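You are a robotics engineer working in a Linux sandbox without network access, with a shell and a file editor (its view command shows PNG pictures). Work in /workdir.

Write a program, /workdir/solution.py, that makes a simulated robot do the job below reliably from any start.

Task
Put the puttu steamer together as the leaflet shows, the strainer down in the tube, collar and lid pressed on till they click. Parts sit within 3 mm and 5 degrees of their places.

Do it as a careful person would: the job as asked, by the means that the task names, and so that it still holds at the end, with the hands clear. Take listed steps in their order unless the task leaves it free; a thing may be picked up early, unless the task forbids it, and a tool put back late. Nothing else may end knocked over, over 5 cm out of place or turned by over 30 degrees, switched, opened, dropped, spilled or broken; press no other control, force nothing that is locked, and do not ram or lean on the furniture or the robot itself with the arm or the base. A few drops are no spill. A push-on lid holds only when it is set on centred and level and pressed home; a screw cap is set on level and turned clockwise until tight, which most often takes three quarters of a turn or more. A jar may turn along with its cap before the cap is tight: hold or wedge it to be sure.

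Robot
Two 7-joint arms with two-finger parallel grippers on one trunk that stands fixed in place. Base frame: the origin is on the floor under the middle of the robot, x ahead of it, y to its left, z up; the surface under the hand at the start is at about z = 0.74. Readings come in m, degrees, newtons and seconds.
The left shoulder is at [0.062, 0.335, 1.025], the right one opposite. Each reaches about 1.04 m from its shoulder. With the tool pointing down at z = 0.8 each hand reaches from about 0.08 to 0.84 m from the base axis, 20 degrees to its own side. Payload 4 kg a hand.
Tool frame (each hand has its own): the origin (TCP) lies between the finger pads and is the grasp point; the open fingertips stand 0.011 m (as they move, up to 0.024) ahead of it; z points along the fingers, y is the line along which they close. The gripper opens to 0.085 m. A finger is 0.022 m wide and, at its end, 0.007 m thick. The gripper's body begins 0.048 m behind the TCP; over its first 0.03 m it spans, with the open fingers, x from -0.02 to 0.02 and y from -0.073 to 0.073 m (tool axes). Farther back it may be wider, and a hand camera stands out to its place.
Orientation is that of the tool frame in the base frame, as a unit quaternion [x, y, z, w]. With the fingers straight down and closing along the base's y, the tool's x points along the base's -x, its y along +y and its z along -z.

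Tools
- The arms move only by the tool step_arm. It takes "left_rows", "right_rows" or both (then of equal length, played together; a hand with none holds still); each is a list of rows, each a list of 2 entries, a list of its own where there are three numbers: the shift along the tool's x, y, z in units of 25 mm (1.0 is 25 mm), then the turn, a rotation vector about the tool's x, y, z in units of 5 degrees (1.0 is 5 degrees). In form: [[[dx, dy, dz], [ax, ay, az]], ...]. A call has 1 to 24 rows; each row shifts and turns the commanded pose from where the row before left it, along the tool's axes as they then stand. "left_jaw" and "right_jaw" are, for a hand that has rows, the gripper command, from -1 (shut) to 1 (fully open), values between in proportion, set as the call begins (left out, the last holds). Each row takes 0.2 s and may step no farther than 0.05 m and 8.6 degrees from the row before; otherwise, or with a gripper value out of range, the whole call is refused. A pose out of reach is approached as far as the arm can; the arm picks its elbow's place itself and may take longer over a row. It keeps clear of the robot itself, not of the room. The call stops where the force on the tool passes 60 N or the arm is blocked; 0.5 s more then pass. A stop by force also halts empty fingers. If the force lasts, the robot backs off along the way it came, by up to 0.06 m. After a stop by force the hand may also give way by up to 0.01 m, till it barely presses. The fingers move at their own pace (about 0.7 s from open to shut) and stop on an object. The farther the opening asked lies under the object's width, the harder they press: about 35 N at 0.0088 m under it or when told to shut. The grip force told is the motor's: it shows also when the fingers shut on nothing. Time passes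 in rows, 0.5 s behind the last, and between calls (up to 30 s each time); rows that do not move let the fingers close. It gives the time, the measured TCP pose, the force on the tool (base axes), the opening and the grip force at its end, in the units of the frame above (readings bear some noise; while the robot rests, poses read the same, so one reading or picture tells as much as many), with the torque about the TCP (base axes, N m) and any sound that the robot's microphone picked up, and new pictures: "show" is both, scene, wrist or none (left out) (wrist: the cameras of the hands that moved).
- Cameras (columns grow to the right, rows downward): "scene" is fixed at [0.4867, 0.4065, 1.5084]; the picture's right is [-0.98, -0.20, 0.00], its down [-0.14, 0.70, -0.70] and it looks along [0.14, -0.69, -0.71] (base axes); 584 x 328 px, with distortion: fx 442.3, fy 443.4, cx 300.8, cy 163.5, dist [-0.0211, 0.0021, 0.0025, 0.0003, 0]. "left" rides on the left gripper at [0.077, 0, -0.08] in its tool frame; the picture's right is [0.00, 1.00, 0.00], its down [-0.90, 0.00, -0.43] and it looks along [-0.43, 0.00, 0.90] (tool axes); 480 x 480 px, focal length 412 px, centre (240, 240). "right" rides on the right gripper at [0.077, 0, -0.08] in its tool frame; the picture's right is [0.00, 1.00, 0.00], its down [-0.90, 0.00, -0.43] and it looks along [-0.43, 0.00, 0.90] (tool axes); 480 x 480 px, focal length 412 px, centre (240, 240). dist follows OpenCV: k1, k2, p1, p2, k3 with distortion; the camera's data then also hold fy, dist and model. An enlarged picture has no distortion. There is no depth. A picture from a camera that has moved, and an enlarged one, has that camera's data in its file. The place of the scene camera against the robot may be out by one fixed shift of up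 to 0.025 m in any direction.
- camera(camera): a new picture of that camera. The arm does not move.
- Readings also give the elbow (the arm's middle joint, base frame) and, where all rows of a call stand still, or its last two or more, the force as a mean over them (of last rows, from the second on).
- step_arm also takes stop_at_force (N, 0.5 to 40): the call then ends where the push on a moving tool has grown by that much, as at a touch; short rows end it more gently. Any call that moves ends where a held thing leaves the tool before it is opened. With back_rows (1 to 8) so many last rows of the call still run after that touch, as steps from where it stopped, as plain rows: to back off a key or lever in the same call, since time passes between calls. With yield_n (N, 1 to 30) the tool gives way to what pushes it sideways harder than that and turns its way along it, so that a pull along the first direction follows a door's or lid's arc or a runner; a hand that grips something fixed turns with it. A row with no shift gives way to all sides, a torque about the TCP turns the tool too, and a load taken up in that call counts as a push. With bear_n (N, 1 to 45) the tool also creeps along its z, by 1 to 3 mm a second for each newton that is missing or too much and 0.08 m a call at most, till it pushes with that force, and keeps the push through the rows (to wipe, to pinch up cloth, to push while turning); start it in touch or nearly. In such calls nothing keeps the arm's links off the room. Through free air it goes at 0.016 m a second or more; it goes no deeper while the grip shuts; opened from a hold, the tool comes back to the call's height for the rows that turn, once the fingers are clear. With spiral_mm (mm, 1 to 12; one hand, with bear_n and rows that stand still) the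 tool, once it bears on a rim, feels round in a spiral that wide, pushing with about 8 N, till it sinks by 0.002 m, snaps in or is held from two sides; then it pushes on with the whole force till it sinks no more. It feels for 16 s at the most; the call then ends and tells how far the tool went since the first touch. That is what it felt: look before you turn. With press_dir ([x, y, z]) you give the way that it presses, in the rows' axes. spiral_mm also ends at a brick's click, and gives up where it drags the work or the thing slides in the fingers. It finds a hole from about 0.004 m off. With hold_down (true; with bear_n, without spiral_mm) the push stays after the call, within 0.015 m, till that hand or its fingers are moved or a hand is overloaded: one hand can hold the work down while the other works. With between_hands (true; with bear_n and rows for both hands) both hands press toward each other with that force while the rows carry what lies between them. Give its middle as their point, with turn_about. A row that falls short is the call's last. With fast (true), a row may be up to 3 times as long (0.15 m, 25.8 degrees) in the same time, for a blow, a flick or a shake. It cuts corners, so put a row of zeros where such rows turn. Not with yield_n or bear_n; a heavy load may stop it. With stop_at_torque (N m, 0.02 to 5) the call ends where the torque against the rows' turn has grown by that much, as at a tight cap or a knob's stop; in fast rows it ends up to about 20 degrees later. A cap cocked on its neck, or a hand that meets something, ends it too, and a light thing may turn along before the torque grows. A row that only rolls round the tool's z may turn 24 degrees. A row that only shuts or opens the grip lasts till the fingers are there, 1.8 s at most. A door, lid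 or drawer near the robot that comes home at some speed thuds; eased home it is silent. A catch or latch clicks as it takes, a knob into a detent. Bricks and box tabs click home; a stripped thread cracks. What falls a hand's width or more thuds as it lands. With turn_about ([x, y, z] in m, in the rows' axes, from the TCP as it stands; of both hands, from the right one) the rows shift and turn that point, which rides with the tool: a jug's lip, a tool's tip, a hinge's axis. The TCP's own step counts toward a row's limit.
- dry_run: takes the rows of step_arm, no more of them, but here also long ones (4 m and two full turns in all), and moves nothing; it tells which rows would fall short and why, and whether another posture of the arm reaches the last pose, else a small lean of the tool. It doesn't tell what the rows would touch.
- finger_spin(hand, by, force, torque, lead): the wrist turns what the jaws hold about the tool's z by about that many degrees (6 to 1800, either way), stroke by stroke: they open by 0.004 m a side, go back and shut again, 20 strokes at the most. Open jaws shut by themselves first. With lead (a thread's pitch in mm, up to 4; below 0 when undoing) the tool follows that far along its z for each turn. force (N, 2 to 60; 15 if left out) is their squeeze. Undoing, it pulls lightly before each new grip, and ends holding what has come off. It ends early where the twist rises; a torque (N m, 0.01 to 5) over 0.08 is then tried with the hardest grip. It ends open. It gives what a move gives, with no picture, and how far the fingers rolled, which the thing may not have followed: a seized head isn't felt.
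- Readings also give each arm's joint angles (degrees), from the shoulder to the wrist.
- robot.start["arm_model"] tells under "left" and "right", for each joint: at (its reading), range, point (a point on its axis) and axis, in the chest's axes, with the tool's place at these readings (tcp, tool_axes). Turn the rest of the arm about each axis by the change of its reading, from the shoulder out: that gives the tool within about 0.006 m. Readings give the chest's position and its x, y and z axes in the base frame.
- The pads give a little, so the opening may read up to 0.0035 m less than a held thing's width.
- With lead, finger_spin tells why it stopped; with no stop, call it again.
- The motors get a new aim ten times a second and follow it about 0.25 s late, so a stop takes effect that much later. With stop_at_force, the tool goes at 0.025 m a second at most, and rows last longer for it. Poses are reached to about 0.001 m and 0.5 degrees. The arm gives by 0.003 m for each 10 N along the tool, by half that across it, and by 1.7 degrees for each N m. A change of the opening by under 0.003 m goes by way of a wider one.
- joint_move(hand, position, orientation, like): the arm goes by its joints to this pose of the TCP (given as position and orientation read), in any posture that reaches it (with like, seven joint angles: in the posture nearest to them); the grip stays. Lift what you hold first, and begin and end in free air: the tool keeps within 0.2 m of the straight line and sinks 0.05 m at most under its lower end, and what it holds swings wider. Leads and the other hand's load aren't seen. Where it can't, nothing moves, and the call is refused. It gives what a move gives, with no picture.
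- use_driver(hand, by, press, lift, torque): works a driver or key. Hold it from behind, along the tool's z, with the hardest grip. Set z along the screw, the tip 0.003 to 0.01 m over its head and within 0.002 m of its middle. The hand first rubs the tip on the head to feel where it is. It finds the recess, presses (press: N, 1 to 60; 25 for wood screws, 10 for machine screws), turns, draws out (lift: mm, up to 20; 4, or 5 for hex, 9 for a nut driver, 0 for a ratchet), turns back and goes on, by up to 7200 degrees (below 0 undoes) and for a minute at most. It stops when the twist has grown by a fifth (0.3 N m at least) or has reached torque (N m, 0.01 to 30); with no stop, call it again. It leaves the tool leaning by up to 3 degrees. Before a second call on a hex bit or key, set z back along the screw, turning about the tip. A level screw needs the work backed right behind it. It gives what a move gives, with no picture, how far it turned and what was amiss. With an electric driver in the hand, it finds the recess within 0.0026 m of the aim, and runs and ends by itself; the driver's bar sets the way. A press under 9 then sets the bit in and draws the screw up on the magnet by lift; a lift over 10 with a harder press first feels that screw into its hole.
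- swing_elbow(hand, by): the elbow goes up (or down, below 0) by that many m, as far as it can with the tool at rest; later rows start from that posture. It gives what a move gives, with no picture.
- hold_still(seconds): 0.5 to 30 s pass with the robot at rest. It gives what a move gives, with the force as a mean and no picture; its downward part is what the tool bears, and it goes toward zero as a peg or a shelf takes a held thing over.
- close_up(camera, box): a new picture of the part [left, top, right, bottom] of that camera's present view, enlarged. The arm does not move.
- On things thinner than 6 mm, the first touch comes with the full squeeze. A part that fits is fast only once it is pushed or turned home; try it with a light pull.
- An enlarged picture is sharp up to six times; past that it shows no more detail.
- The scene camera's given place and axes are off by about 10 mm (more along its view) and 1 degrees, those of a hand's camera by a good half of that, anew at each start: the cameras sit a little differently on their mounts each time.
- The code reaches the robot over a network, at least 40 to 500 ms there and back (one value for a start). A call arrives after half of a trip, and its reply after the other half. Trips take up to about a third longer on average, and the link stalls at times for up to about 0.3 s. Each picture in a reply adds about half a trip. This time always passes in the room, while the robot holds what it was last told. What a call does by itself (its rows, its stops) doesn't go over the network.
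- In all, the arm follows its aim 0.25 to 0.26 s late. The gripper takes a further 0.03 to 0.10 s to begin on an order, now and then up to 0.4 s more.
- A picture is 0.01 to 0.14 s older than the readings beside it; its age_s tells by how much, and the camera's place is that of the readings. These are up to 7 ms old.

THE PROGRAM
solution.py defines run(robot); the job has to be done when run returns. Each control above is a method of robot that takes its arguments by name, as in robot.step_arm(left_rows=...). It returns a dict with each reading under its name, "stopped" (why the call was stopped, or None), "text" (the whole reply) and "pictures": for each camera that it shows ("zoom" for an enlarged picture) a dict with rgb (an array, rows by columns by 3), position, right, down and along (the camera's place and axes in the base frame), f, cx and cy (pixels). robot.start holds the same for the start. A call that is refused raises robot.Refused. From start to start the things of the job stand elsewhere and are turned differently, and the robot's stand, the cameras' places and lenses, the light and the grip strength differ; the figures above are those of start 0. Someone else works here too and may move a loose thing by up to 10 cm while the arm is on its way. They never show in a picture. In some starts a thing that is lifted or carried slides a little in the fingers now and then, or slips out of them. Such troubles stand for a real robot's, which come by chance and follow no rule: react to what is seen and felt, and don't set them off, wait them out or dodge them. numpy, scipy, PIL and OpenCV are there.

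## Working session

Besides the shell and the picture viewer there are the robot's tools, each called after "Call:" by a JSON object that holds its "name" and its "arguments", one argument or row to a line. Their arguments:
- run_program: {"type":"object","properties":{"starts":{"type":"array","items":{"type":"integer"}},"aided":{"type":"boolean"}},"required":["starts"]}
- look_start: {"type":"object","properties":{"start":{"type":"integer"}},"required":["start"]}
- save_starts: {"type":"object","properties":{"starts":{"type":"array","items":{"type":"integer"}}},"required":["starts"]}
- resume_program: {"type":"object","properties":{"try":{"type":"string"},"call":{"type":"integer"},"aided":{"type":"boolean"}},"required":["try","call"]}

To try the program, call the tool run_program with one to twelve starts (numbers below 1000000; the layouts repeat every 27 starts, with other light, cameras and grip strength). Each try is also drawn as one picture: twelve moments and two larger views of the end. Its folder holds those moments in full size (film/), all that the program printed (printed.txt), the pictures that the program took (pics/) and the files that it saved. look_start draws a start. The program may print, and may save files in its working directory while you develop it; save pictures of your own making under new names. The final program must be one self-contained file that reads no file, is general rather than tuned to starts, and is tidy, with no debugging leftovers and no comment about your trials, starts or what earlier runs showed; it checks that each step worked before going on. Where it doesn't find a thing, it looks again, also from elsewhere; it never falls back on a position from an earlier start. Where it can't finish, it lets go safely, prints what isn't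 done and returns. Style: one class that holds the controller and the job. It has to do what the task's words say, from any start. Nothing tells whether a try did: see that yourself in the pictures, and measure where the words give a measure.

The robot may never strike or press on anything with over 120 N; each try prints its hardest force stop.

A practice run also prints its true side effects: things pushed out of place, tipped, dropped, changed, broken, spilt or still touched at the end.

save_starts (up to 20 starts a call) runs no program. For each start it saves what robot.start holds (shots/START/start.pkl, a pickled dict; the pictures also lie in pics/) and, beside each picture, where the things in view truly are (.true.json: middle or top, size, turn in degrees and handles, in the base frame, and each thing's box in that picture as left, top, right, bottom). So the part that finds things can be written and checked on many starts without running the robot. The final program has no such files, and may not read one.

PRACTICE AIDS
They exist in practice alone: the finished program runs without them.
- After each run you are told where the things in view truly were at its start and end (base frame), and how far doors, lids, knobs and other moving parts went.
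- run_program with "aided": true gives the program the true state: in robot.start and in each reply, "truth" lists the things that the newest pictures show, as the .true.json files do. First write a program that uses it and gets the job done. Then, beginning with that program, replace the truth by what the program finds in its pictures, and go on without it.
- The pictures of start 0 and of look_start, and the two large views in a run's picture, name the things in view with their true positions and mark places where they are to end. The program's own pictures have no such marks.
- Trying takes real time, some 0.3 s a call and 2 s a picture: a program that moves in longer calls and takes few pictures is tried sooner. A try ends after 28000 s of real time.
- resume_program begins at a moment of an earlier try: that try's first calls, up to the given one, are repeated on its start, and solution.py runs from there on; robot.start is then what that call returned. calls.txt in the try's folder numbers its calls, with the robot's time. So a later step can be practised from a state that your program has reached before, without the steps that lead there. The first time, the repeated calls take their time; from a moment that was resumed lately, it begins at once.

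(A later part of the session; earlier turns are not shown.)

```bash
cd /workdir; sed -n 330,660p core.py
```

```text
    for _ in range(count):
        _, best, _, spot = cv2.minMaxLoc(score)
        if best > 0.25:
            places.append(to_world @ (*spot, 1) - height * UP)
        cv2.circle(score, spot, int(0.006 / cell), 0, -1)
    return places


def is_steel(found):
    view, (foot, axes) = found["view"], found["pose"]
    radius, height = PARTS[found["name"]]["edges"][0][0][0]
    pixels = project(view, circles([(0.9 * radius, height)], 48)[0] @ axes.T + foot)
    red, _, blue = sample(view["rgb"], pixels).T
    return np.median((red - blue) / (red + 10)) < 0.3


def sightings(view, name, level, near, within, count=4):
    """The fits of the upright part that the picture bears out, the best first."""
    places = ring_places(view, name, level, near, within, count) + [np.r_[near[:2], level]]
    fits = [fit(view, name, (place, LEVEL), off=0.003) for place in places]
    fits = [f for f in fits if f["merits"][0] > 0.55 and f["merits"][1] > 0.4 and f["shown"].min() > 0.45
            and (name == "collar" or is_steel(f))]
    return sorted(fits, key=lambda f: -f["merits"].sum())


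def edge_field(view, name, blur):
    """At each pixel the direction of the edges round it, as a vector of twice their angle, and the pixel's weight."""
    image = view[PARTS[name]["edges"][0][3]]
    gx, gy = cv2.Sobel(image, -1, 1, 0) / 8, cv2.Sobel(image, -1, 0, 1) / 8
    field = np.dstack([gy ** 2 - gx ** 2, -2 * gx * gy]) * (view["free"] / (gx ** 2 + gy ** 2 + 9))[..., None]
    weight = np.maximum(view["free"], np.pad(np.full(np.subtract(image.shape, 8), 0.3), 4))
    return np.dstack([cv2.GaussianBlur(field, (0, 0), blur) * view["free"][..., None], weight]).astype(np.float32)


def wire_frame(name, gap):
    """Rows (point, direction, end that must face the camera) along the part's flanks and rims, seen from its +y."""
    rows = []
    for radius, bottom, top in PARTS[name]["body"]:
        rows += [(x, 0, z, 0, 0, 1, 0) for x in (-radius, radius) for z in np.arange(bottom + gap / 2, top, gap)]
        rows += [(x, y, z, -y, x, 0, end * (y < 0)) for z, end in ((bottom, -1), (top, 1))
                 for x, y, _ in circles([(radius, 0)], int(6.3 * radius / gap) + 1)[0]]
    return (np.array(rows) - (0, 0, height_of(name) / 2, 0, 0, 0, 0)).astype(np.float32)


def wire_match(view, field, name, wire, states):
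    """For each state (middle, yaw, tilt) of the part, the shares of its wire frame on edges and in view."""
    yaw, tilt = states[:, 3:].T
    middle = ((states[:, :3] - view["place"]) @ view["axes"]).astype(np.float32)
    axis = np.column_stack([np.sin(tilt) * np.cos(yaw), np.sin(tilt) * np.sin(yaw), np.cos(tilt)])
    axis = (axis @ view["axes"]).astype(np.float32)
    side = np.cross(axis, middle)
    side /= np.linalg.norm(side, axis=1, keepdims=True).clip(1e-6)
    frame = np.stack([side, np.cross(axis, side), axis], 2)
    points, along = frame @ wire[:, :3].T + middle[..., None], frame @ wire[:, 3:6].T
    rays = points[:, :2] / points[:, 2:].clip(1e-3)
    dx, dy = (along[:, :2] - rays * along[:, 2:]).transpose(1, 0, 2)
    cosine, sine, weight = sample(field, view["centre"] + view["f"] * rays.transpose(0, 2, 1)).transpose(2, 0, 1)
    match = (cosine * (dx ** 2 - dy ** 2) + sine * 2 * dx * dy) / (dx ** 2 + dy ** 2 + 1e-12)
    _, sight_y, sight_z = np.einsum("nij,ni->jn", frame, -middle)[..., None]
    radius, bottom, top = max(PARTS[name]["body"])
    half = height_of(name) / 2
    to_widest = (wire[:, 2].clip(bottom - half, top - half) - wire[:, 2]) / (sight_z + 1e-9)
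    hidden = (to_widest > 1e-4) & (np.hypot(wire[:, 0], wire[:, 1] + to_widest * sight_y) < radius)
    visible = (wire[:, 6] * sight_z >= 0) & ~hidden
    return (np.array([match, weight]) * visible).sum(2) / visible.sum(1)


def best_state(views, name, states):
    """Refines the likeliest of the part's states, coarse to fine; gives the best and its merit."""
    nudges = np.array(list(product((0, -0.01, 0.01), (0, -0.01, 0.01), [0], (0, -0.21, 0.21), [0])))
    for size, keep in ((1, 500), (0.5, 200), (0.25, 40), (0.12, 20), (0.06, 1)):
        fields = [edge_field(view, name, max(4 * size, 0.7)) for view in views]
        wire = wire_frame(name, 0.012 if size > 0.4 else 0.005)
        tries = states[:, None] + size * nudges[:1 if len(states) > 500 else None]
        match, shown = np.hstack([sum(wire_match(view, field, name, wire, batch) for view, field in zip(views, fields))
                                  for batch in np.array_split(tries.reshape(-1, 5), tries.size // 20000 + 1)])
        merits = (match / np.maximum(shown, min(1.5, 0.6 * len(views)))).reshape(len(states), -1)
        best = np.argsort(-merits.max(1))[:keep]
        states = tries[best, merits[best].argmax(1)]
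    return states[0], merits.max()


def pose_of(name, state):
    axes = Rotation.from_euler("ZY", state[3:]).as_matrix()
    return state[:3] - axes[:, 2] * height_of(name) / 2, axes


def stands_out(view):
    """Where the picture is much brighter or more coloured than the counter."""
    bright, dull = cv2.blur(view["rgb"].max(2), (3, 3)), cv2.blur(view["rgb"].min(2), (3, 3))
    return ((bright > 1.8 * np.percentile(bright, 35)) | (bright - dull > 0.25 * (bright + 10))).astype(np.uint8)


def wide_faces(mask):
    cores = cv2.distanceTransform(mask, cv2.DIST_L2, 5) > 46
    return mask * (cv2.distanceTransform(1 - cores.astype(np.uint8), cv2.DIST_L2, 5) < 85)


def without_strangers(view, wall_foot):
    """The picture without what can't be a part: brass, and wide bright faces such as the leaflet's and the wall's.

    The wall is judged apart, so that a part which touches it is not taken for a piece of it.
    """
    red, green, blue = cv2.blur(view["rgb"], (3, 3)).transpose(2, 0, 1)
    brass = cv2.morphologyEx((green - blue > 0.2 * (red + 30)).astype(np.uint8), cv2.MORPH_OPEN, np.ones((5, 5)))
    bright = cv2.morphologyEx(stands_out(view), cv2.MORPH_CLOSE, np.ones((15, 15)))
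    bright *= cv2.dilate(view["free"], np.ones((9, 9)))
    normal = np.cross((1, 0, 0), wall_foot - view["place"]) @ view["axes"]
    on_wall = (np.indices(bright.shape[::-1]).T - view["centre"]) @ normal[:2] + view["f"] * normal[2] < 0
    faces = wide_faces(bright * on_wall) | wide_faces(bright * ~on_wall)
    return dict(view, free=view["free"] * (1 - cv2.dilate(brass | faces, np.ones((9, 9)))))


class SteamerAssembler:
    def __init__(self, robot):
        self.robot = robot
        self.now = robot.start
        model = robot.start["arm_model"]["right"]
        chest, chest_axes = np.array(robot.start["chest position"]), np.array(robot.start["chest axes"])
        self.model_angles, self.limits = np.array(model["at"]), np.array(model["range"], float)
        self.limits[3, 0] = LEAST_ELBOW_BEND
        self.pivots, self.hinges = np.array(model["point"]) @ chest_axes + chest, np.array(model["axis"]) @ chest_axes
        self.model_pose = (np.array(model["tcp"]) @ chest_axes + chest,
                           Rotation.from_matrix((np.array(model["tool_axes"]) @ chest_axes).T).as_matrix())
        self.mount_error = np.zeros(6)
        self.sag = np.zeros(3)
        self.counter = 0.74
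        self.wall = self.pivots[1, 1] - 0.165
        self.handle = None
        self.view = None
        self.places = {}
        self.sighted = {}
        self.sighted_before = []
        self.clutter = []
        self.held = None
        self.grip_width = 0
        self.in_hand = None
        self.clicks = 0
        self.done = []

    # ---- moving ----

    def call(self, control, **arguments):
        """Works a control and takes in its readings, sounds and picture; returns why it was stopped, if it was."""
        try:
            self.now = getattr(self.robot, control)(**arguments)
        except self.robot.Refused as refusal:
            raise Setback(f"{control} was refused: {refusal}") from refusal
        heard = self.now.get("heard", "")
        self.clicks += heard.count("snap") - heard.count("pop")
        self.view = None
        if "right" in self.now["pictures"]:
            self.view = self.make_view(self.now["pictures"]["right"])
            self.sag = self.view["hand"][0] - self.now["right_position"]
        if self.held and self.now["right_width"] < max(self.grip_width - 0.005, self.grip_width / 2):
            self.places[self.held] = np.r_[self.held_pose()[0][:2], self.counter]
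            lost, self.held = self.held, None
            raise Setback(f"the {lost} slipped out of the fingers")
        return self.now["stopped"]

    def hand(self):
        """The hand's pose; the camera's place includes the arm's sag, which the plain reading lacks."""
        if self.view:
            return self.view["hand"]
        return self.now["right_position"] + self.sag, Rotation.from_quat(self.now["right_orientation"]).as_matrix()

    def move(self, *goals, step=0.04, look=True, **options):
        """Goes through the goals on straight lines; returns whether a touch that was asked for ended the move.

        The arm picks its elbow's place itself, so brisk moves go in short calls and the elbow is watched.
        """
        rows = rows_along(straight_path(self.hand(), goals, step)) + [STILL] * (2 if look else 0)
        batch = 8 if step > 0.02 else 24
        for first in range(0, len(rows), batch):
            show = "wrist" if look and first + batch >= len(rows) else "none"
            stopped = self.call("step_arm", right_rows=rows[first:first + batch], show=show, **options)
            if self.now["right_elbow"][1] < self.wall + ELBOW_ROOM - 0.005:
                self.call("swing_elbow", hand="right", by=0.15)
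            if stopped and "left the tool" in stopped and not self.held:
                return self.move(*goals, step=step, look=look, **options)
            if stopped and "stop_at_force" not in options:
                raise Setback(f"the arm was {stopped}")
            if stopped:
                return True
        return False

    def shift(self, by, **options):
        position, axes = self.hand()
        return self.move((position + by, axes), **options)

    def set_fingers(self, opening, look=False):
        self.call("step_arm", right_rows=[STILL] * 3, right_jaw=jaw_for(opening), show="wrist" if look else "none")

    def upward_force(self):
        self.call("hold_still", seconds=2.5)
        return self.now["right_mean force"][2]

    def look(self):
        if not self.view:
            self.call("step_arm", right_rows=[STILL], show="wrist")
        return self.view

    # ---- planning ----

    def forward(self, angles):
        rotation, shift, pivots, hinges = LEVEL, np.zeros(3), np.empty((7, 3)), np.empty((7, 3))
        for i, angle in enumerate(np.radians(angles - self.model_angles)):
            pivots[i], hinges[i] = rotation @ self.pivots[i] + shift, rotation @ self.hinges[i]
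            rotation = rotation @ turn(self.hinges[i] * angle)
            shift = pivots[i] - rotation @ self.pivots[i]
        return rotation @ self.model_pose[0] + shift, rotation @ self.model_pose[1], pivots, hinges

    def rehearse(self, poses, angles):
        """Follows the poses as the arm would; gives the least angle left to a joint's limit, or 0 if it fails.

        The arm has to keep off the wall and the robot's own neck; little room at the end counts like a near limit.
        """
        spare, last_room, angles, forearms = np.inf, -np.inf, np.array(angles, float), []
        at_first = abs(angles[:, None] - self.limits)
        for position, axes in poses:
            for _ in range(10):
                p, a, pivots, hinges = self.forward(angles)
                error = np.r_[position - p, 0.3 * cv2.Rodrigues(axes @ a.T)[0].ravel()]
                if error @ error < 1e-6:
                    break
                jacobian = np.r_[np.cross(hinges, p - pivots).T, 0.3 * hinges.T]
                damped = jacobian @ jacobian.T + 1e-4 * np.eye(6)
                angles = angles + np.degrees(jacobian.T @ np.linalg.solve(damped, error))
            else:
                return 0
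            forearm = np.linspace(pivots[3], pivots[5], 7)
            off_wall, off_neck = forearm[:, 1] - self.wall, np.hypot(*forearm[:, :2].T)
            room = min(off_wall[0] - ELBOW_ROOM, off_wall[-1] - 0.075, off_neck.min() - 0.09, off_neck[-1] - 0.16)
            if room < min(last_room, 0):
                return 0
            last_room = room - 0.002
            forearms.append(forearm[3:])
            left = (angles[:, None] - self.limits) * (1, -1)
            spare = left[left < at_first - 4].min(initial=spare)
        free = room > 0 and distances(np.vstack(forearms), self.obstacles(without=self.held)).min() > 0.07
        return min(spare, 3 + 300 * room) if free else 0

    def obstacles(self, without=None):
        """Upright cylinders (x, y, radius, bottom, top) that cover the things on the counter."""
        things = [c for name, foot in self.places.items() if name != without for c in cylinders(name, foot)]
        if self.handle is not None:
            spine = [self.places["pot"] + self.handle * out + height * UP
                     for out, height in np.linspace((0.08, 0.071), (0.172, 0.092), 10)]
            things += [(x, y, 0.012, z - 0.013, z + 0.008) for x, y, z in spine]
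        return np.reshape(things + self.clutter, (-1, 5))

    def clearance(self, pose, balls, things):
        """The least gap from the balls, which ride with the hand in that pose, to the things, the wall or the counter.

        The counter's height is known best, so a gap to it counts fourfold.
        """
        centres, radii = pose[0] + balls[:, :3] @ pose[1].T, balls[:, 3]
        gaps = np.minimum(distances(centres, things), centres[:, 1] - self.wall) - radii
        return min(gaps.min(), 4 * (centres[:, 2] - radii - self.counter).min())

    def route(self, goal, opening):
        """Waypoints to the goal that keep the arm, the hand and its load clear of everything, or None."""
        start, things, balls = self.hand(), self.obstacles(without=self.held), hand_balls(opening)
        if self.held:
            balls = np.r_[balls, part_balls(self.held, self.in_hand)]
        ends = [(pose[0], self.clearance(pose, balls, things) - 0.002) for pose in (start, goal)]
        if ends[1][1] < -0.007:
            return None

        def is_free(pose, gap):
            gaps_at_ends = [least for end, least in ends if np.linalg.norm(pose[0] - end) < 0.13]
            return self.clearance(pose, balls, things) > min([gap] + gaps_at_ends)

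        for gap, waypoints in ways_between(start, goal):
            if (all(is_free(pose, gap) for pose in straight_path(start, waypoints, 0.015))
                    and self.rehearse(straight_path(start, waypoints, 0.05), self.now["right_joint angles"]) > 3):
                return waypoints
        return None

    def travel(self, goal, opening=None):
        """Goes to the goal round all obstacles and sets the fingers on the way."""
        widest = max(self.now["right_width"], opening or 0)
        waypoints = self.route(goal, widest)
        if waypoints is None:
            self.go_to_middle()
            waypoints = self.route(goal, widest)
        if waypoints is None:
            raise Setback("the arm has no free way")
        self.move(*waypoints, **({} if opening is None else {"right_jaw": jaw_for(opening)}))
        miss = seen_from(goal, self.hand())
        if np.linalg.norm(miss[0]) > 0.015 or tilt_of(miss[1]) > 4:
            raise Setback("the arm fell short")

    def go_to_middle(self):
        """Brings the arm to its easy posture, above everything."""
        position, axes = self.hand()
        goals = [(MIDDLE, hand_axes(heading, 15)) for heading in (0, 40, -40)]
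        goals.append((np.r_[position[:2], MIDDLE[2]], axes))
        for _ in range(2):
            for goal in goals:
                waypoints = self.route(goal, self.now["right_width"])
                if waypoints:
                    self.move(*waypoints, look=False)
                    return self.take_easy_posture()
            self.call("swing_elbow", hand="right", by=0.15)
        raise Setback("the arm has no free way")

    def take_easy_posture(self):
        orientation = Rotation.from_matrix(MIDDLE_POSE[1]).as_quat().tolist()
        self.call("joint_move", hand="right", position=MIDDLE.tolist(), orientation=orientation, like=EASY_POSTURE)

    def ease(self, poses):
        """The least spare angle, up to 15 degrees, with which the arm gets from its easy posture through the poses."""
        return min(self.rehearse(straight_path(MIDDLE_POSE, poses, 0.08), EASY_POSTURE), 15)

    def seat_of(self, name):
        return self.places["pot"] + PARTS[name]["seat"] * UP

    def mouth_of(self, name):
        base = PARTS[name]["on"]
        return self.seat_of(base) + height_of(base) * UP

    def stand_off(self, name, axes):
        """Where the held part's foot waits so that the camera sees the whole mouth past it."""
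        camera = grasp_pose(name, 0.06 * UP, axes)[0] + axes @ CAMERA_PLACE
        ray = axes @ CAMERA_AXES @ (0, -0.3, 1)
        return self.mouth_of(name) + 0.06 * UP - camera + ray * camera[2] / ray[2]

    def best_heading(self, lean, way_for):
        """The heading at the pot that is easiest on the arm for the poses that way_for(axes) gives, and its ease."""
        outward = self.places["pot"] - self.pivots[1]
```

```bash
cd /workdir; sed -n 660,1010p core.py
```

```text
        outward = self.places["pot"] - self.pivots[1]
        best, palm, things = (-np.inf, 0), hand_balls(FULL_OPENING)[:6], self.obstacles()
        for heading in np.degrees(np.arctan2(outward[1], outward[0])) + np.array([0, -25, 25, -50, 50, -75, 75]):
            way = way_for(hand_axes(heading, lean))
            if best[0] < 15 and all(self.clearance(pose, palm, things) > 0.005 for pose in way):
                best = max(best, (self.ease(way), heading), key=lambda option: option[0])
        return best

    def pose_at_pot(self, least_lean, pose_for):
        """The easiest pose that pose_for(axes) gives, with no more lean than the arm needs to reach it."""
        for lean in range(least_lean, least_lean + 31, 10):
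            ease, heading = self.best_heading(lean, lambda axes: [pose_for(axes)])
            if ease > 5:
                break
        return pose_for(hand_axes(heading, lean))

    def easiest(self, options):
        """Of the options (merit, poses, choice), the choice that is best once the arm's ease counts too, or None."""
        best = (-np.inf, None)
        for merit, way, choice in sorted(options, key=lambda option: -option[0]):
            ease = self.ease(way) if merit + 30 > best[0] else 0
            if ease > 3 and merit + 2 * ease > best[0]:
                best = (merit + 2 * ease, choice)
        return best[1]

    def safest_grasp(self, name, pose, opening, grasps):
        """Of the grasps (merit, hand's pose, way back), the pose and way that leave most room, or None."""
        things, balls, options = self.obstacles(without=name), hand_balls(opening), []
        for merit, grasp, back in grasps:
            way = [(grasp[0] + out * back, grasp[1]) for out in np.linspace(0.085, 0, 10)]
            gap = min(self.clearance(at, balls, things) for at in way)
            if gap > 0.001:
                load = part_balls(name, seen_from(grasp, pose))
                *load_gaps, at_rest = (self.clearance(at, load, things) for at in way)
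                if min(load_gaps) > min(at_rest, 0) - 0.003:
                    merit = merit + 1500 * min(gap, 0.02) + 500 * min(load_gaps + [0.01])
                    options.append((merit, [way[0], grasp], (grasp, back)))
        return self.easiest(options)

    def plan(self, name):
        """The hand's axes and way back for taking the part and its heading for setting the part in, or None."""
        part, foot, grasps, set_headings = PARTS[name], self.places[name], [], {}

        def way_in(axes):
            feet = self.stand_off(name, axes), self.mouth_of(name), self.seat_of(name)
            return [grasp_pose(name, place, axes) for place in feet]

        for lean in range(0, part["leans"] + 1, 5):
            set_ease, set_headings[lean] = self.best_heading(lean, way_in)
            grasps += [(2 * set_ease - 20 * abs(lean - 10) / part["leans"] - 0.04 * abs(heading) - 0.1 * slant,
                        grasp_pose(name, foot, hand_axes(heading, lean)), -hand_axes(heading, slant)[:, 2])
                       for heading in range(-135, 136, 15) for slant in {0, lean, lean + 20} if set_ease > 3]
        if not grasps:
            raise Setback("the steamer is out of reach")
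        choice = self.safest_grasp(name, (foot, LEVEL), part["opening"], grasps)
        if choice is None:
            return None
        (_, axes), back = choice
        return axes, back, set_headings[round(lean_of(axes))]

    def plan_lift(self, name, pose, opening):
        """The hand's pose and way back for taking the part from any side so that it can then be stood upright."""
        (width, heights, slant), axis, grasps = PARTS[name]["across"], pose[1][:, 2], []
        headings = (np.degrees(np.arctan2(axis[1], axis[0])) + np.arange(0, 360, 15)) % 360 - 180
        for height, heading, lean in product(heights, headings[abs(headings) < 150], range(-45, 61, 5)):
            axes, point = hand_axes(heading, lean), pose[0] + height * axis
            grasp = pinch_pose(np.r_[point[:2], max(point[2] - 0.011, self.counter + 0.003)], axes, width)
            (position, turned), balls = seen_from(pose, grasp), hand_balls(opening)[:6]
            palm_gaps = distances(balls[:, :3] @ turned.T + position, np.array(cylinders(name, 0 * UP))) - balls[:, 3]
            skew = abs(axes[:, 1] @ axis)
            if skew < slant and palm_gaps.min() > 0.003:
                tilt_left = min(tilt_of(hand_axes(0, other) @ turned.T) for other in range(-45, 61, 5))
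                stands = tilt_left < PARTS[name]["settles"]
                merit = 25 * stands - 0.3 * tilt_left - 100 * skew ** 2 - 0.04 * abs(heading)
                for roll in (0, -0.35, 0.35):
                    rolled = point + turn(roll * axis) @ (grasp[0] - point), turn(roll * axis) @ axes
                    grasps += [(merit + back[2] - 30 * abs(roll), rolled, back) for back in (UP, -rolled[1][:, 2])]
        return self.safest_grasp(name, pose, opening, grasps)

    def plan_drag(self, name, pose):
        """The hand's pose with the shut fingertips just over the part, and the way to draw it into the open."""
        things, balls, drags = self.obstacles(without=name), hand_balls(0), []
        middle, top = pose[0] + pose[1][:, 2] * height_of(name) / 2, part_balls(name, pose)[:, 2].max()
        pulls = circles([(1, 0)], 16)[0]
        ends = np.r_[middle[:2], self.counter + 0.075] + 0.07 * pulls
        room = np.minimum(distances(ends, things), ends[:, 1] - self.wall)
        within = part_balls(name, (pose[0], pose[1] * (0.7, 0.7, 1)))
        spots = np.unique(within[:, :2].round(2), axis=0)
        for spot, heading, lean in product(spots, range(-135, 136, 15), range(0, 61, 15)):
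            low, high = (touch_pose(np.r_[spot, z], hand_axes(heading, lean), 0)
                         for z in (self.counter + 0.01, top + 0.005))
            if all(self.clearance(at, balls, things) > 0.001 for at in (low, high)):
                merit = -500 * np.linalg.norm(spot - middle[:2]) - 0.04 * abs(heading)
                drags += [(merit + 500 * room[i], high, pulls[i]) for i in np.argsort(-room)[:8:2]]
        return self.safest_grasp(name, pose, 0, drags)

    def plan_landing(self, upright):
        """The hand's pose that has the held part on a free spot: upright, or else lying and handy to take again."""
        name, things = self.held, self.obstacles(without=self.held)
        load, balls = part_balls(name, self.in_hand)[:, :3], hand_balls(FULL_OPENING)
        xs, ys = np.arange(0.40, 0.61, 0.05), np.arange(self.wall + 0.14, 0.08, 0.05)
        spots = np.array(list(product(xs, ys, [self.counter + 0.02])))
        room = distances(spots, things, 0.14)
        tilt, tolerance = (0, PARTS[name]["settles"]) if upright else (PARTS[name]["rests"][0][0], 6)
        misses = {lean: abs(tilt_of(hand_axes(0, lean) @ self.in_hand[1]) - tilt) for lean in range(-90, 91, 5)}
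        leans = [lean for lean, miss in misses.items() if miss < tolerance]
        options = []
        for lean, i, heading in product(leans, np.argsort(-room)[:15], range(-120, 121, 15)):
            axes = hand_axes(heading, lean)
            points, (x, y, _) = load @ axes.T, axes @ self.in_hand[1][:, 2]
            pose = np.r_[spots[i, :2] - points.mean(0)[:2], self.counter - points[:, 2].min()], axes
            next_grasp = [] if upright else [(pose[0] + 0.01 * UP, hand_axes(np.degrees(np.arctan2(-y, -x)), 50))]
            gap = min(self.clearance(at, balls, things) for at in [pose] + next_grasp)
            if gap > 0.01 and distances(points + pose[0], things).min() > 0.015:
                merit = 500 * min(gap, 0.04) + 200 * room[i] - misses[lean] - 0.15 * abs(heading)
                options.append((merit, [(pose[0] + 0.1 * UP, axes), pose] + next_grasp, pose))
        return self.easiest(options)

    # ---- seeing ----

    def make_view(self, picture):
        rgb = picture["rgb"].astype(np.float32)
        brightness = rgb.sum(2)
        neutral = np.median(rgb[brightness <= np.median(brightness)], 0).clip(1)
        rgb *= neutral.mean() / neutral
        axes = Rotation.from_matrix(np.column_stack([picture[key] for key in ("right", "down", "along")])).as_matrix()
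        tool_axes = axes @ CAMERA_AXES.T
        view = dict(told=(np.array(picture["position"]), axes), f=picture["f"], rgb=rgb,
                    centre=np.array([picture["cx"], picture["cy"]]) - 0.5,
                    hand=(picture["position"] - tool_axes @ CAMERA_PLACE, tool_axes),
                    grey=cv2.GaussianBlur(16 * np.sqrt(rgb.mean(2)), (0, 0), 0.7),
                    red=cv2.GaussianBlur(rgb[..., 0] - rgb[..., 1:].max(2), (0, 0), 0.7),
                    free=np.pad(np.ones(np.subtract(brightness.shape, 8), np.uint8), 4))
        self.correct(view)
        half, tip = self.now["right_width"] / 2, fingertip(self.now["right_width"]) + 0.002
        finger = np.array([(0.013, half - 0.002, tip), (0.013, half + 0.010, tip), (0.013, half - 0.002, -0.05),
                           (0.020, half + 0.030, -0.03), (0.020, half + 0.030, -0.05)])
        for side in (-1, 1):
            blank_out(view, np.r_[finger * (1, side, 1), finger * (-1, side, 1)] @ tool_axes.T + view["hand"][0])
        return view

    def correct(self, view):
        place, axes = view["told"]
        view["place"], view["axes"] = place + axes @ self.mount_error[:3], axes @ turn(self.mount_error[3:])

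    def level_of(self, name):
        return self.seat_of(name)[2] if name in self.done else self.counter

    def best_group(self, views, name):
        """The sightings of the part, one a view, that agree best on a place."""
        level, groups = self.level_of(name), []
        seen = [sightings(view, name, level, view["place"] + 0.4 * view["axes"][:, 2], 0.32) for view in views]
        for seed in sum(seen, []):
            near = [[f for f in fits if np.linalg.norm(f["pose"][0] - seed["pose"][0]) < 0.025] for fits in seen]
            groups.append([fits[0] for fits in near if fits])
        return max(groups, key=lambda group: sum(f["merits"].sum() - 1 for f in group), default=[])

    def calibrate(self):
        """Fits the camera's mounting error and the counter's height to all sightings; returns the parts' places."""
        groups = list(self.sighted.values()) + self.sighted_before
        start = np.r_[np.zeros(6), 0.74, np.ravel([np.mean([f["pose"][0][:2] for f in group], 0) for group in groups])]
        prior = 20 / np.r_[[0.005] * 3, [0.008] * 3, 0.001, [1.0] * 2 * len(groups)] ** 2
        x = np.r_[self.mount_error, self.counter, start[7:]]
        for softness in (8, 4, 2, 1, 1, 0.7, 0.7):
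            matrix, vector = np.diag(prior), prior * (start - x)
            for i, group in enumerate(groups):
                foot = np.r_[x[7 + 2 * i:9 + 2 * i], x[6]]
                for found in group:
                    view = found["view"]
                    self.correct(view)
                    distance, change, points = misfit(view, found["traced"], (foot, LEVEL))
                    jacobian = np.zeros((len(distance), len(x)))
                    jacobian[:, :3] = -change @ view["axes"]
                    jacobian[:, 3:6] = -np.cross(points - view["place"], change) @ view["axes"]
                    jacobian[:, 6], jacobian[:, 7 + 2 * i:9 + 2 * i] = change[:, 2], change[:, :2]
                    weighted = jacobian.T / (1 + (distance / softness) ** 2)
                    matrix, vector = matrix + weighted @ jacobian, vector + weighted @ distance
            x += np.linalg.solve(matrix, vector)
            self.mount_error, self.counter = x[:6].copy(), x[6]
        self.correct(self.view)
        return {name: np.r_[x[7 + 2 * i:9 + 2 * i], x[6]] for i, name in enumerate(self.sighted)}

    def find_handle(self, views):
        """The direction of the pot's handle, from its two long edges."""
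        angle = np.radians(np.arange(0, 360, 0.5))
        way = np.column_stack([np.cos(angle), np.sin(angle), 0 * angle])[:, None]
        out, height = np.linspace((0.085, 0.072), (0.172, 0.092), 24).T
        spine = self.places["pot"] + way * out[:, None] + np.outer(height, UP)
        score = 0
        for view in views:
            for side in (-0.01, 0.01):
                pixels = project(view, spine + side * np.cross(UP, way))
                normals = (pixels[:, -1:] - pixels[:, :1])[..., ::-1] * (1, -1)
                normals /= np.linalg.norm(normals, axis=2, keepdims=True)
                score += (edge_merit(view["grey"], pixels, normals, 0) * (sample(view["free"], pixels) > 0)).mean(1)
        return way[np.argmax(score), 0]

    def find_wall(self, views):
        """The y of the bright wall that ends the dark counter on the right."""
        ys = np.arange(-0.35, -0.75, -0.002)
        x, y = np.meshgrid(np.arange(0.35, 0.8, 0.005), ys)
        strips = []
        for view in views:
            pixels = project(view, np.dstack([x, y, np.full_like(x, self.counter)]))
            strips.append(np.ma.array(sample(view["grey"], pixels), mask=sample(view["free"], pixels) == 0))
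        profile = np.ma.median(np.ma.hstack(strips), 1).filled(np.inf)
        return ys[np.argmax(np.r_[profile[:-1] > 1.25 * np.median(profile[:30]), True])] + 0.012

    def get_ready(self):
        """Takes the left hand out of the way and turns the right one round, away from the wall."""
        left = np.array(self.now["left_position"]), Rotation.from_quat(self.now["left_orientation"]).as_matrix()
        if left[0][1] < 0.3:
            self.call("step_arm", left_rows=rows_along(straight_path(left, [(LEFT_REST, left[1])], 0.04)))
        way, inward = -np.sign(self.now["right_joint angles"][6]), MIDDLE - (0.04, 0, 0.02)
        heading = heading_of(self.hand()[1])
        self.move((inward, hand_axes(heading + 25 * way, 0)), (inward, hand_axes(heading + 100 * way, 0)),
                  MIDDLE_POSE, look=False)
        self.take_easy_posture()

    def look_around(self):
        """Goes to each lookout that the arm can safely reach, and yields the picture from there."""
        hanging = np.linalg.norm(self.in_hand[0]) if self.held else 0
        tops = [foot[2] + height_of(name) for name, foot in self.places.items() if name != self.held]
        lowest = max(tops, default=self.counter) + hanging + 0.06
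        for (x, y, z), heading, lean in LOOKOUTS:
            goal = (np.array([x, y, max(z, lowest)]), hand_axes(heading, lean))
            if self.route(goal, FULL_OPENING):
                self.travel(goal, None if self.held else FULL_OPENING)
                yield self.look()

    def take_stock(self, views):
        """Places the parts and calibrates the camera by these views; returns whether each part was seen twice."""
        for _ in range(2):
            groups = {name: self.best_group(views, name) for name in PARTS}
            self.sighted = {name: group for name, group in groups.items() if group}
            self.places = self.calibrate() if self.sighted else {}
            for view in views:
                self.correct(view)
        return min(map(len, groups.values())) > 1

    def survey(self):
        """Finds the parts, the handle and the wall."""
        views = []
        for view in self.look_around():
            views.append(view)
            if len(views) >= LEAST_VIEWS and self.take_stock(views):
                break
        if "pot" not in self.places:
            raise Setback("the pot was not found")
        self.handle, self.wall = self.find_handle(views), self.find_wall(views)

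    def blank_things(self, view, name, above):
        """The picture without what the load and the other things, as far as they rise over that level, hide."""
        view = dict(view)
        if self.held:
            blank_part(view, self.held, self.held_pose())
        for x, y, radius, bottom, top in self.obstacles(without=name)[:-len(self.clutter) or None]:
            points = circles([(radius, max(bottom, above)), (radius, top)], 16).reshape(-1, 3) + (x, y, 0)
            if top > above + 0.01 and ((points - view["place"]) @ view["axes"][:, 2]).min() > 0.01:
                blank_out(view, points)
        return view

    def clear_view(self, name):
        return self.blank_things(self.look(), name, self.level_of(name) + height_of(name))

    def put_at(self, name, place):
        """Notes the part's place; what is already put together moves as one."""
        stack = ["pot"] + self.done
        for other in stack if name in stack else [name]:
            self.places[other] = np.r_[place[:2], self.level_of(other)]

    def locate(self, name):
        """Updates the part's place from the present picture; returns how far off it was, or infinity if unseen."""
        guess = self.places[name]
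        seen = sightings(self.clear_view(name), name, self.level_of(name), guess, 0.13)
        seen = [f for f in seen if np.linalg.norm((f["pose"][0] - guess)[:2]) < 0.003] or seen
        if not seen:
            return np.inf
        found = seen[0]
        if name not in ["pot"] + self.done:
            stayed = np.linalg.norm((found["pose"][0] - guess)[:2]) < 0.006
            self.sighted[name] = (self.sighted.get(name, []) if stayed else []) + [found]
            self.calibrate()
            found = fit(found["view"], name, found["pose"])
        self.put_at(name, found["pose"][0])
        return np.linalg.norm((self.places[name] - guess)[:2])

    def track(self, name):
        """Like locate, but a part whose place is hidden from here is taken to have stayed."""
        off = self.locate(name)
        if off == np.inf and fit(self.clear_view(name), name, (self.places[name], LEVEL))["shown"].min() < 0.5:
            return 0
        return off

    def search_steamer(self, name):
        """Looks for the steamer, by that part of it, till two lookouts agree on its place."""
        views = []
        for _ in self.look_around():
            views.append(self.clear_view(name))
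            group = self.best_group(views, name)
            if len(group) > 1:
                self.put_at(name, np.mean([f["pose"][0] for f in group], 0))
                self.handle = self.find_handle(views)
                return
        raise Setback(f"the {name} was not found")

    def state_on_counter(self, views, name):
        """The part's state (middle, yaw, tilt); the whole counter is combed unless it is seen to stand."""
        group = self.best_group(views, name)
        places = np.reshape([f["pose"][0][:2] for f in group], (-1, 2))
        if (cdist(places, places) < 0.008).sum() <= len(places):
            places = np.array(list(product(np.arange(0.18, 0.98, 0.01), np.arange(self.wall, 0.25, 0.01))))
        rests = [(0, height_of(name) / 2)] + PARTS[name]["rests"]
        states = [(x, y, self.counter + height, yaw, np.radians(tilt)) for tilt, height in rests
                  for yaw in np.radians(range(0, 360 if tilt % 180 else 1, 12)) for x, y in places]
        views = [without_strangers(view, (0, self.wall, self.counter)) for view in views]
        state, merit = best_state(views, name, np.array(states))
        if merit < 0.27:
            raise Setback(f"the {name} was not found")
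        return state

    def find_clutter(self, views):
        """Thin upright cylinders over all else on the counter: the space that stands out in nearly all views.

        From above, a wide thing seems as high as it is wide; so that it doesn't bar the hand, it counts as low.
        """
        xs, ys, zs = np.arange(0.3, 0.95, 0.01), np.arange(self.wall + 0.02, 0.3, 0.01), np.arange(0.005, 0.1, 0.01)
        points = np.stack(np.meshgrid(xs, ys, self.counter + zs, indexing="ij"), 3)
        seen, filled = 0, 0
        for view in views:
            pixels, rays = project(view, points), points - view["place"]
            ground = view["place"] + rays * (self.counter - view["place"][2]) / rays[..., 2:]
            free = sample(view["free"], pixels) * (ground[..., 1] > self.wall) * (ground[..., 0] > 0.3)
            seen, filled = seen + free, filled + free * sample(stands_out(view), pixels)
        solid = (filled > 1) & (filled >= 0.75 * seen)
        heights = (solid * (np.cumsum(~solid, 2) < 4) * (zs + 0.005)).max(2)
        inward = cv2.distanceTransform((heights > 0).astype(np.uint8), cv2.DIST_C, 3)
        wide = cv2.dilate(inward, np.ones((9, 9))) > 3
        heights = np.where(wide, np.minimum(heights, 0.015 * inward.clip(max=3)), heights)
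        tops = self.counter + heights - 0.004
        return [(xs[i], ys[j], 0.001, self.counter, tops[i, j]) for i, j in np.argwhere(heights)]

    def search_counter(self, name):
        """Looks for the part from all lookouts and maps what stands round it; returns its state."""
        self.go_to_middle()
        views = [self.blank_things(view, name, self.counter) for view in self.look_around()]
        state = self.state_on_counter(views, name)
        for view in views:
            blank_part(view, name, pose_of(name, state))
        self.clutter = self.find_clutter(views)
        return state
```

```bash
cd /workdir; sed -n 1010,1375p core.py
```

```text
        return state

    def held_pose(self):
        position, axes = self.hand()
        return position + axes @ self.in_hand[0], axes @ self.in_hand[1]

    def hold_at(self, pose):
        self.in_hand = seen_from(self.hand(), pose)

    def check_hold(self):
        """Measures anew how the held part sits in the fingers.

        Rings within its outline mimic a lower or tilted part, so fits that keep it high and straight win.
        """
        view, (foot, axes), part = self.look(), self.held_pose(), PARTS[self.held]
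        grip, hinge = foot + axes[:, 2] * (part["tips"] + 0.005), self.hand()[1][:, 1]
        swings = [(0, 1e-4)] + [(swing, 0.05) for swing in (0, -0.1, 0.1) if part["swings"]]
        best = (-np.inf, (foot, axes))
        for slide, (swing, tilt) in product((0, 0.006, -0.006, 0.012), swings):
            guess = grip + turn(hinge * swing) @ (foot - grip) - slide * UP, turn(hinge * swing) @ axes
            found = fit(view, self.held, guess, rise=0.005, tilt=tilt)
            risen, tipped = found["pose"][0][2] - foot[2], tilt_of(axes.T @ found["pose"][1])
            worth = found["merits"].sum() + 25 * min(risen, 0) - 0.03 * tipped
            if found["merits"][0] > 0.55 and worth > best[0]:
                best = (worth, found["pose"])
            if all(found["merits"] > (0.75, 0.4)) and abs(risen) < 0.002 and tipped < 3:
                break
        self.hold_at(best[1])

    def inspect(self, name):
        """How far the part's top is from its place on the steamer, and its tilt; None if it is not seen there."""
        if name == "strainer":
            self.locate("tube")
        view, seat, mouth = self.look(), self.seat_of(name), self.mouth_of(name)
        if name == "strainer":
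            fits = [fit(view, name, (seat, LEVEL), rise=1e-4, tilt=0.05)]
            fits = [f for f in fits if f["merits"][1] > 0.55]
        else:
            guesses = [seat] + [place for level, within in ((seat[2], 0.12), (mouth[2], 0.03))
                                for place in ring_places(view, name, level, seat, within, 2)]
            fits = [fit(view, name, (guess, LEVEL), off=0.006, rise=0.005, tilt=0.1) for guess in guesses]
            fits = [f for f in fits if f["merits"][0] > 0.55 and f["merits"][1] > 0.4]
        if not fits:
            return None
        foot, axes = max(fits, key=lambda f: f["merits"].sum())["pose"]
        self.places[name] = foot + (axes[:, 2] - UP) * height_of(name)
        if name != "strainer" and foot[2] < seat[2] + 0.005 and tilt_of(axes) < 4:
            self.put_at("pot", foot)
        return self.places[name] - self.seat_of(name), 0 if name == "strainer" else tilt_of(axes)

    # ---- the job ----

    def hand_pose_for(self, foot, heading=None):
        """The hand's pose that has the held part upright with its foot there."""
        axes, axis = self.hand()[1], self.held_pose()[1][:, 2]
        axes = turn(np.cross(axis, UP)) @ axes
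        if heading is not None:
            axes = turn(np.radians(heading - heading_of(axes)) * UP) @ axes
        return foot - axes @ self.in_hand[0], axes

    def reach_for(self, name, axes, back):
        """Brings the open fingers round the part, looking on the way; returns whether it stayed where it was."""
        part = PARTS[name]
        near = 0.008 + (height_of(name) - part["tips"]) * back[2] + 0.6 * part["width"] * np.hypot(*back[:2])
        self.travel(grasp_pose(name, self.places[name] + 0.085 * back, axes), part["opening"])
        off = self.track(name)
        if off == np.inf:
            del self.places[name]
            return False
        for out in (near + 0.004, near, near):
            goal = grasp_pose(name, self.places[name] + out * back, axes)
            way = goal[0] - self.hand()[0]
            if off < 0.008 and abs(way @ axes[:, 1]) + 0.2 * np.linalg.norm(way) > 0.002:
                self.move(goal)
                off = self.track(name)
        if off > 0.008:
            return False
        touched = self.move(grasp_pose(name, self.places[name], axes), step=0.004, stop_at_force=4)
        if touched or 0.005 < self.locate(name) < np.inf:
            self.shift(0.05 * back)
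            return False
        return True

    def grip(self, name, pose, width, tolerance=0.004):
        """Shuts the fingers on the part, which has that pose and width; returns whether they hold it."""
        opening = self.now["right_width"]
        self.set_fingers(0)
        if abs(self.now["right_width"] - width) > tolerance:
            self.set_fingers(opening)
            return False
        self.held, self.grip_width = name, self.now["right_width"]
        self.hold_at(pose)
        if name in self.sighted:
            self.sighted_before.append(self.sighted.pop(name))
        return True

    def travel_to_part(self, name, pose, goal, opening):
        """Goes to the goal and keeps clear of the part, which lies in that pose, too."""
        clutter = self.clutter
        self.clutter = clutter + [(x, y, 0, self.counter, z) for x, y, z, _ in part_balls(name, pose)]
        self.travel(goal, opening)
        self.clutter = clutter

    def drag_out(self, name, pose):
        """Draws a part that the fingers can't get round into the open, pressing lightly on its top."""
        choice = self.plan_drag(name, pose)
        if choice is None:
            raise Setback(f"there is no safe way to take the {name}")
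        (position, axes), pull = choice
        self.travel_to_part(name, pose, (position + 0.085 * pull, axes), 0)
        self.places.pop(name, None)
        if not self.move((position, axes), step=0.005, stop_at_force=3):
            self.move(touch_pose(np.r_[(position + axes[:, 2] * fingertip(0))[:2], self.counter + 0.01], axes, 0),
                      step=0.003, stop_at_force=2)
        self.shift(0.085 * pull, step=0.004, look=False, bear_n=LIGHT_PUSH, press_dir=(axes.T @ -UP).tolist())
        self.shift(0.07 * UP, step=0.01)

    def stand_in_open(self, name, state):
        """Takes the fallen or hemmed-in part from the counter and puts it down upright on a free spot."""
        width = PARTS[name]["across"][0]
        opening = min(width + 0.024, FULL_OPENING)
        for _ in range(3):
            pose = pose_of(name, state)
            choice = self.plan_lift(name, pose, opening)
            if choice is None:
                return self.drag_out(name, pose)
            grasp, back = choice
            self.travel_to_part(name, pose, (grasp[0] + 0.085 * back, grasp[1]), opening)
            closer, merit = best_state([self.blank_things(self.look(), name, self.counter + 0.04)], name, state[None])
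            off, state = closer[:3] - state[:3], closer
            if merit < 0.18 or np.linalg.norm(off) < 0.006:
                break
        if merit < 0.18:
            raise Setback(f"the {name} does not lie where it was seen")
        way = [(grasp[0] + off + out * back, grasp[1]) for out in (0.06, 0)]
        touched = self.move(*way, step=0.005, stop_at_force=3)
        gripped = not touched and self.grip(name, pose_of(name, state), width, tolerance=0.7 * width)
        self.shift(0.07 * back, step=0.01)
        if not gripped:
            raise Setback(f"the {name} could not be gripped")
        self.put_down()

    def take(self, name):
        """Picks the part up from the counter; returns the heading for setting it in."""
        for _ in range(6):
            if name not in self.places:
                state = self.search_counter(name)
                if state[4]:
                    self.stand_in_open(name, state)
                    continue
                self.put_at(name, state)
            plan = self.plan(name)
            if plan is None:
                self.stand_in_open(name, np.r_[self.places[name] + height_of(name) / 2 * UP, 0, 0])
                continue
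            axes, back, set_heading = plan
            if self.reach_for(name, axes, back):
                gripped = self.grip(name, (self.places[name], LEVEL), PARTS[name]["width"])
                self.shift(0.05 * back, step=0.015)
                if gripped:
                    self.check_hold()
                    return set_heading
                del self.places[name]
        raise Setback(f"the {name} could not be taken")

    def find_mouth(self, name, heading):
        """Carries the part to where the camera sees the mouth that it goes into, and measures both."""
        base = PARTS[name]["on"]
        for _ in range(4):
            axes = self.hand_pose_for(0, heading)[1]
            self.travel(self.hand_pose_for(self.stand_off(name, axes), heading))
            self.check_hold()
            off = self.locate(base)
            if off < 0.015:
                return
            if off == np.inf:
                self.search_steamer(base)
        raise Setback(f"the {base} is not to be seen")

    def centre_over(self, point):
        """Brings the held part's foot over the point; corrections are halved, as part of each miss is chance."""
        self.move(self.hand_pose_for(point + 0.015 * UP), step=0.02)
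        self.check_hold()
        for share in (0.7, 0.5, 0.5):
            foot = self.held_pose()[0]
            self.move(self.hand_pose_for(np.r_[(foot + share * (point - foot))[:2], point[2] + 0.004]), step=0.01)
            self.check_hold()
            if np.linalg.norm((self.held_pose()[0] - point)[:2]) < 0.001:
                break

    def lower_in(self, name):
        """Lowers the held part and, once it has entered, pushes it on; returns how far short of its seat it ends."""
        mouth, seat, clicks = self.mouth_of(name), self.seat_of(name), PARTS[name]["clicks"]
        touched = self.shift((seat[2] - 0.008 - self.held_pose()[0][2]) * UP, step=0.003, stop_at_force=3)
        self.check_hold()
        level = self.held_pose()[0][2]
        if not touched:
            return np.inf
        if level < mouth[2] - 0.0025 and (self.clicks < 1 if clicks else level > seat[2] + 0.003):
            self.shift(-0.024 * UP, step=0.0011, stop_at_force=14 if clicks else 9)
            self.check_hold()
        return self.held_pose()[0][2] - seat[2]

    def set_in(self, name, heading):
        """Brings the held part onto its seat; if it catches on the rim, tries again, later a little to the side."""
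        self.clicks = 0
        for side in [0, 0] + [0.0016 * turn(angle * UP)[0] for angle in np.radians([0, 180, 60, 240, 120, 300])]:
            self.find_mouth(name, heading)
            mouth = self.mouth_of(name)
            self.centre_over(mouth + side)
            if -0.009 < self.lower_in(name) < 0.007 or PARTS[name]["clicks"] and self.clicks > 0:
                self.let_go(room=min(0.012, 0.4 * self.grip_width))
                return
            self.shift((mouth[2] + 0.015 - self.held_pose()[0][2]) * UP, step=0.01)
        raise Setback(f"the {name} does not go in")

    def let_go(self, room=0.012):
        """Opens the fingers by that much and lifts them off the part."""
        top, self.held = part_balls(self.held, self.held_pose())[:, 2].max(), None
        self.set_fingers(self.grip_width + room)
        self.shift((max(top - self.hand()[0][2], 0) + 0.045) * UP, step=0.015)

    def put_down(self):
        """Stands the held part on the counter; one that can't be turned upright is laid down for a better grasp."""
        if not self.held:
            return
        name, standing = self.held, self.plan_landing(upright=True)
        landing = standing or self.plan_landing(upright=False)
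        if landing is None:
            raise Setback(f"there is no room to put the {name} down")
        self.travel((landing[0] + 0.04 * UP, landing[1]))
        self.move((landing[0] - 0.004 * UP, landing[1]), step=0.003, stop_at_force=2)
        self.places.pop(name, None)
        if standing:
            self.put_at(name, self.held_pose()[0])
        self.let_go(room=0.03)
        self.go_to_middle()

    def hover(self, name, foot):
        """Brings the open fingers above the part whose foot is there, on the steamer; returns the hand's axes."""
        above = self.pose_at_pot(10, lambda axes: grasp_pose(name, foot + 0.06 * UP, axes))
        self.travel(above, PARTS[name]["opening"])
        return above[1]

    def grip_on_steamer(self, name):
        foot = self.places[name]
        touched = self.move(grasp_pose(name, foot, self.hover(name, foot)), step=0.004, stop_at_force=4)
        if touched or not self.grip(name, (foot, LEVEL), PARTS[name]["width"]):
            self.shift(0.05 * UP, step=0.015)
            raise Setback(f"the {name} could not be gripped on the steamer")

    def press_on(self, name, *forces):
        """Presses on the part's top with the fingertips, with one steady force after the other."""
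        top, span = np.r_[self.seat_of(name)[:2], self.places[name][2] + height_of(name)], PARTS[name]["span"]
        above, axes = self.pose_at_pot(5, lambda axes: touch_pose(top + 0.035 * UP, axes, span))
        self.travel((above, axes), span)
        self.move(touch_pose(top + 0.004 * UP, axes, span), step=0.004, look=False, stop_at_force=3)
        for force in forces:
            self.call("step_arm", right_rows=[STILL] * 12, bear_n=force, press_dir=(axes.T @ -UP).tolist())
        self.shift(0.045 * UP, step=0.015, look=False)

    def holds_fast(self, name):
        """Tries the part with a light pull: a fast one lifts what carries it, or clicks when it is set back."""
        unloaded = self.upward_force()
        self.grip_on_steamer(name)
        self.shift(0.004 * UP, step=0.001, look=False)
        weight = unloaded - self.upward_force()
        self.clicks = 0
        self.shift(-0.009 * UP, step=0.001, stop_at_force=2)
        self.let_go()
        return weight > 1.2 or self.clicks > 0

    def make_fast(self, name):
        """Checks that the part sits in its place and has clicked if it should; presses on it till it has."""
        clicks = PARTS[name]["clicks"]
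        for presses, force in enumerate([20, 26, 32, 0] if clicks else [8, 0]):
            seen = self.inspect(name)
            if seen is None:
                raise Setback(f"the {name} is not seen on the steamer")
            aside, above, tilt = np.linalg.norm(seen[0][:2]), seen[0][2], seen[1]
            if aside < 0.006 and above < 0.003 and tilt < 4:
                if not clicks or self.clicks > 0 or presses and self.holds_fast(name):
                    return
            if not force or aside > 0.008:
                break
            self.press_on(name, LIGHT_PUSH, force, LIGHT_PUSH)
            self.hover(name, self.seat_of(name))
        if not (clicks and self.holds_fast(name)):
            self.grip_on_steamer(name)
            self.shift((self.mouth_of(name)[2] + 0.02 - self.places[name][2]) * UP, step=0.005)
        raise Setback(f"the {name} is not home")

    def is_on_steamer(self, name):
        """After a setback, frees the hand and tells whether the part has ended up on the steamer."""
        if self.held:
            self.put_down()
            return False
        self.hover(name, self.seat_of(name))
        if self.inspect(name):
            return True
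        self.places.pop(name, None)
        return False

    def find_parts(self):
        for attempt in range(3):
            try:
                if attempt == 0:
                    self.get_ready()
                else:
                    self.go_to_middle()
                return self.survey()
            except Setback as setback:
                print(setback)
        raise Setback("giving up the search for the parts")

    def put_in_place(self, name):
        for attempt in range(ATTEMPTS):
            try:
                if attempt == 0 or not self.is_on_steamer(name):
                    self.set_in(name, self.take(name))
                self.make_fast(name)
                self.done.append(name)
                self.clutter = []
                self.put_at(name, self.places["tube" if name == "strainer" else name])
                return
            except Setback as setback:
                print(setback)
        raise Setback(f"giving up on the {name}")

    def settle(self):
        """A jolt can pop a part loose in its seat; under a light push on the lid it clicks in again."""
        for _ in range(3):
            self.clicks = 0
            self.press_on("lid", LIGHT_PUSH, LIGHT_PUSH + 1)
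            if self.clicks >= 0:
                return
        raise Setback("the collar or the lid keeps popping loose")

    def let_down(self):
        """Lowers what the hand still holds till it touches something, and lets go."""
        if self.held:
            self.shift((self.counter - self.hand()[0][2]) * UP, step=0.005, stop_at_force=2)
            self.let_go()

    def withdraw(self):
        self.travel((MIDDLE + 0.08 * UP, MIDDLE_POSE[1]))

    def assemble(self):
        try:
            self.find_parts()
            for name in STEPS:
                self.put_in_place(name)
            self.settle()
        except Setback as setback:
            print(setback)
        for last_step in (self.put_down, self.let_down, self.withdraw):
            try:
                last_step()
            except Setback as setback:
                print(setback)
        if self.done != STEPS:
            print("not done:", ", ".join(STEPS[len(self.done):]))


def run(robot):
    SteamerAssembler(robot).assemble()
```

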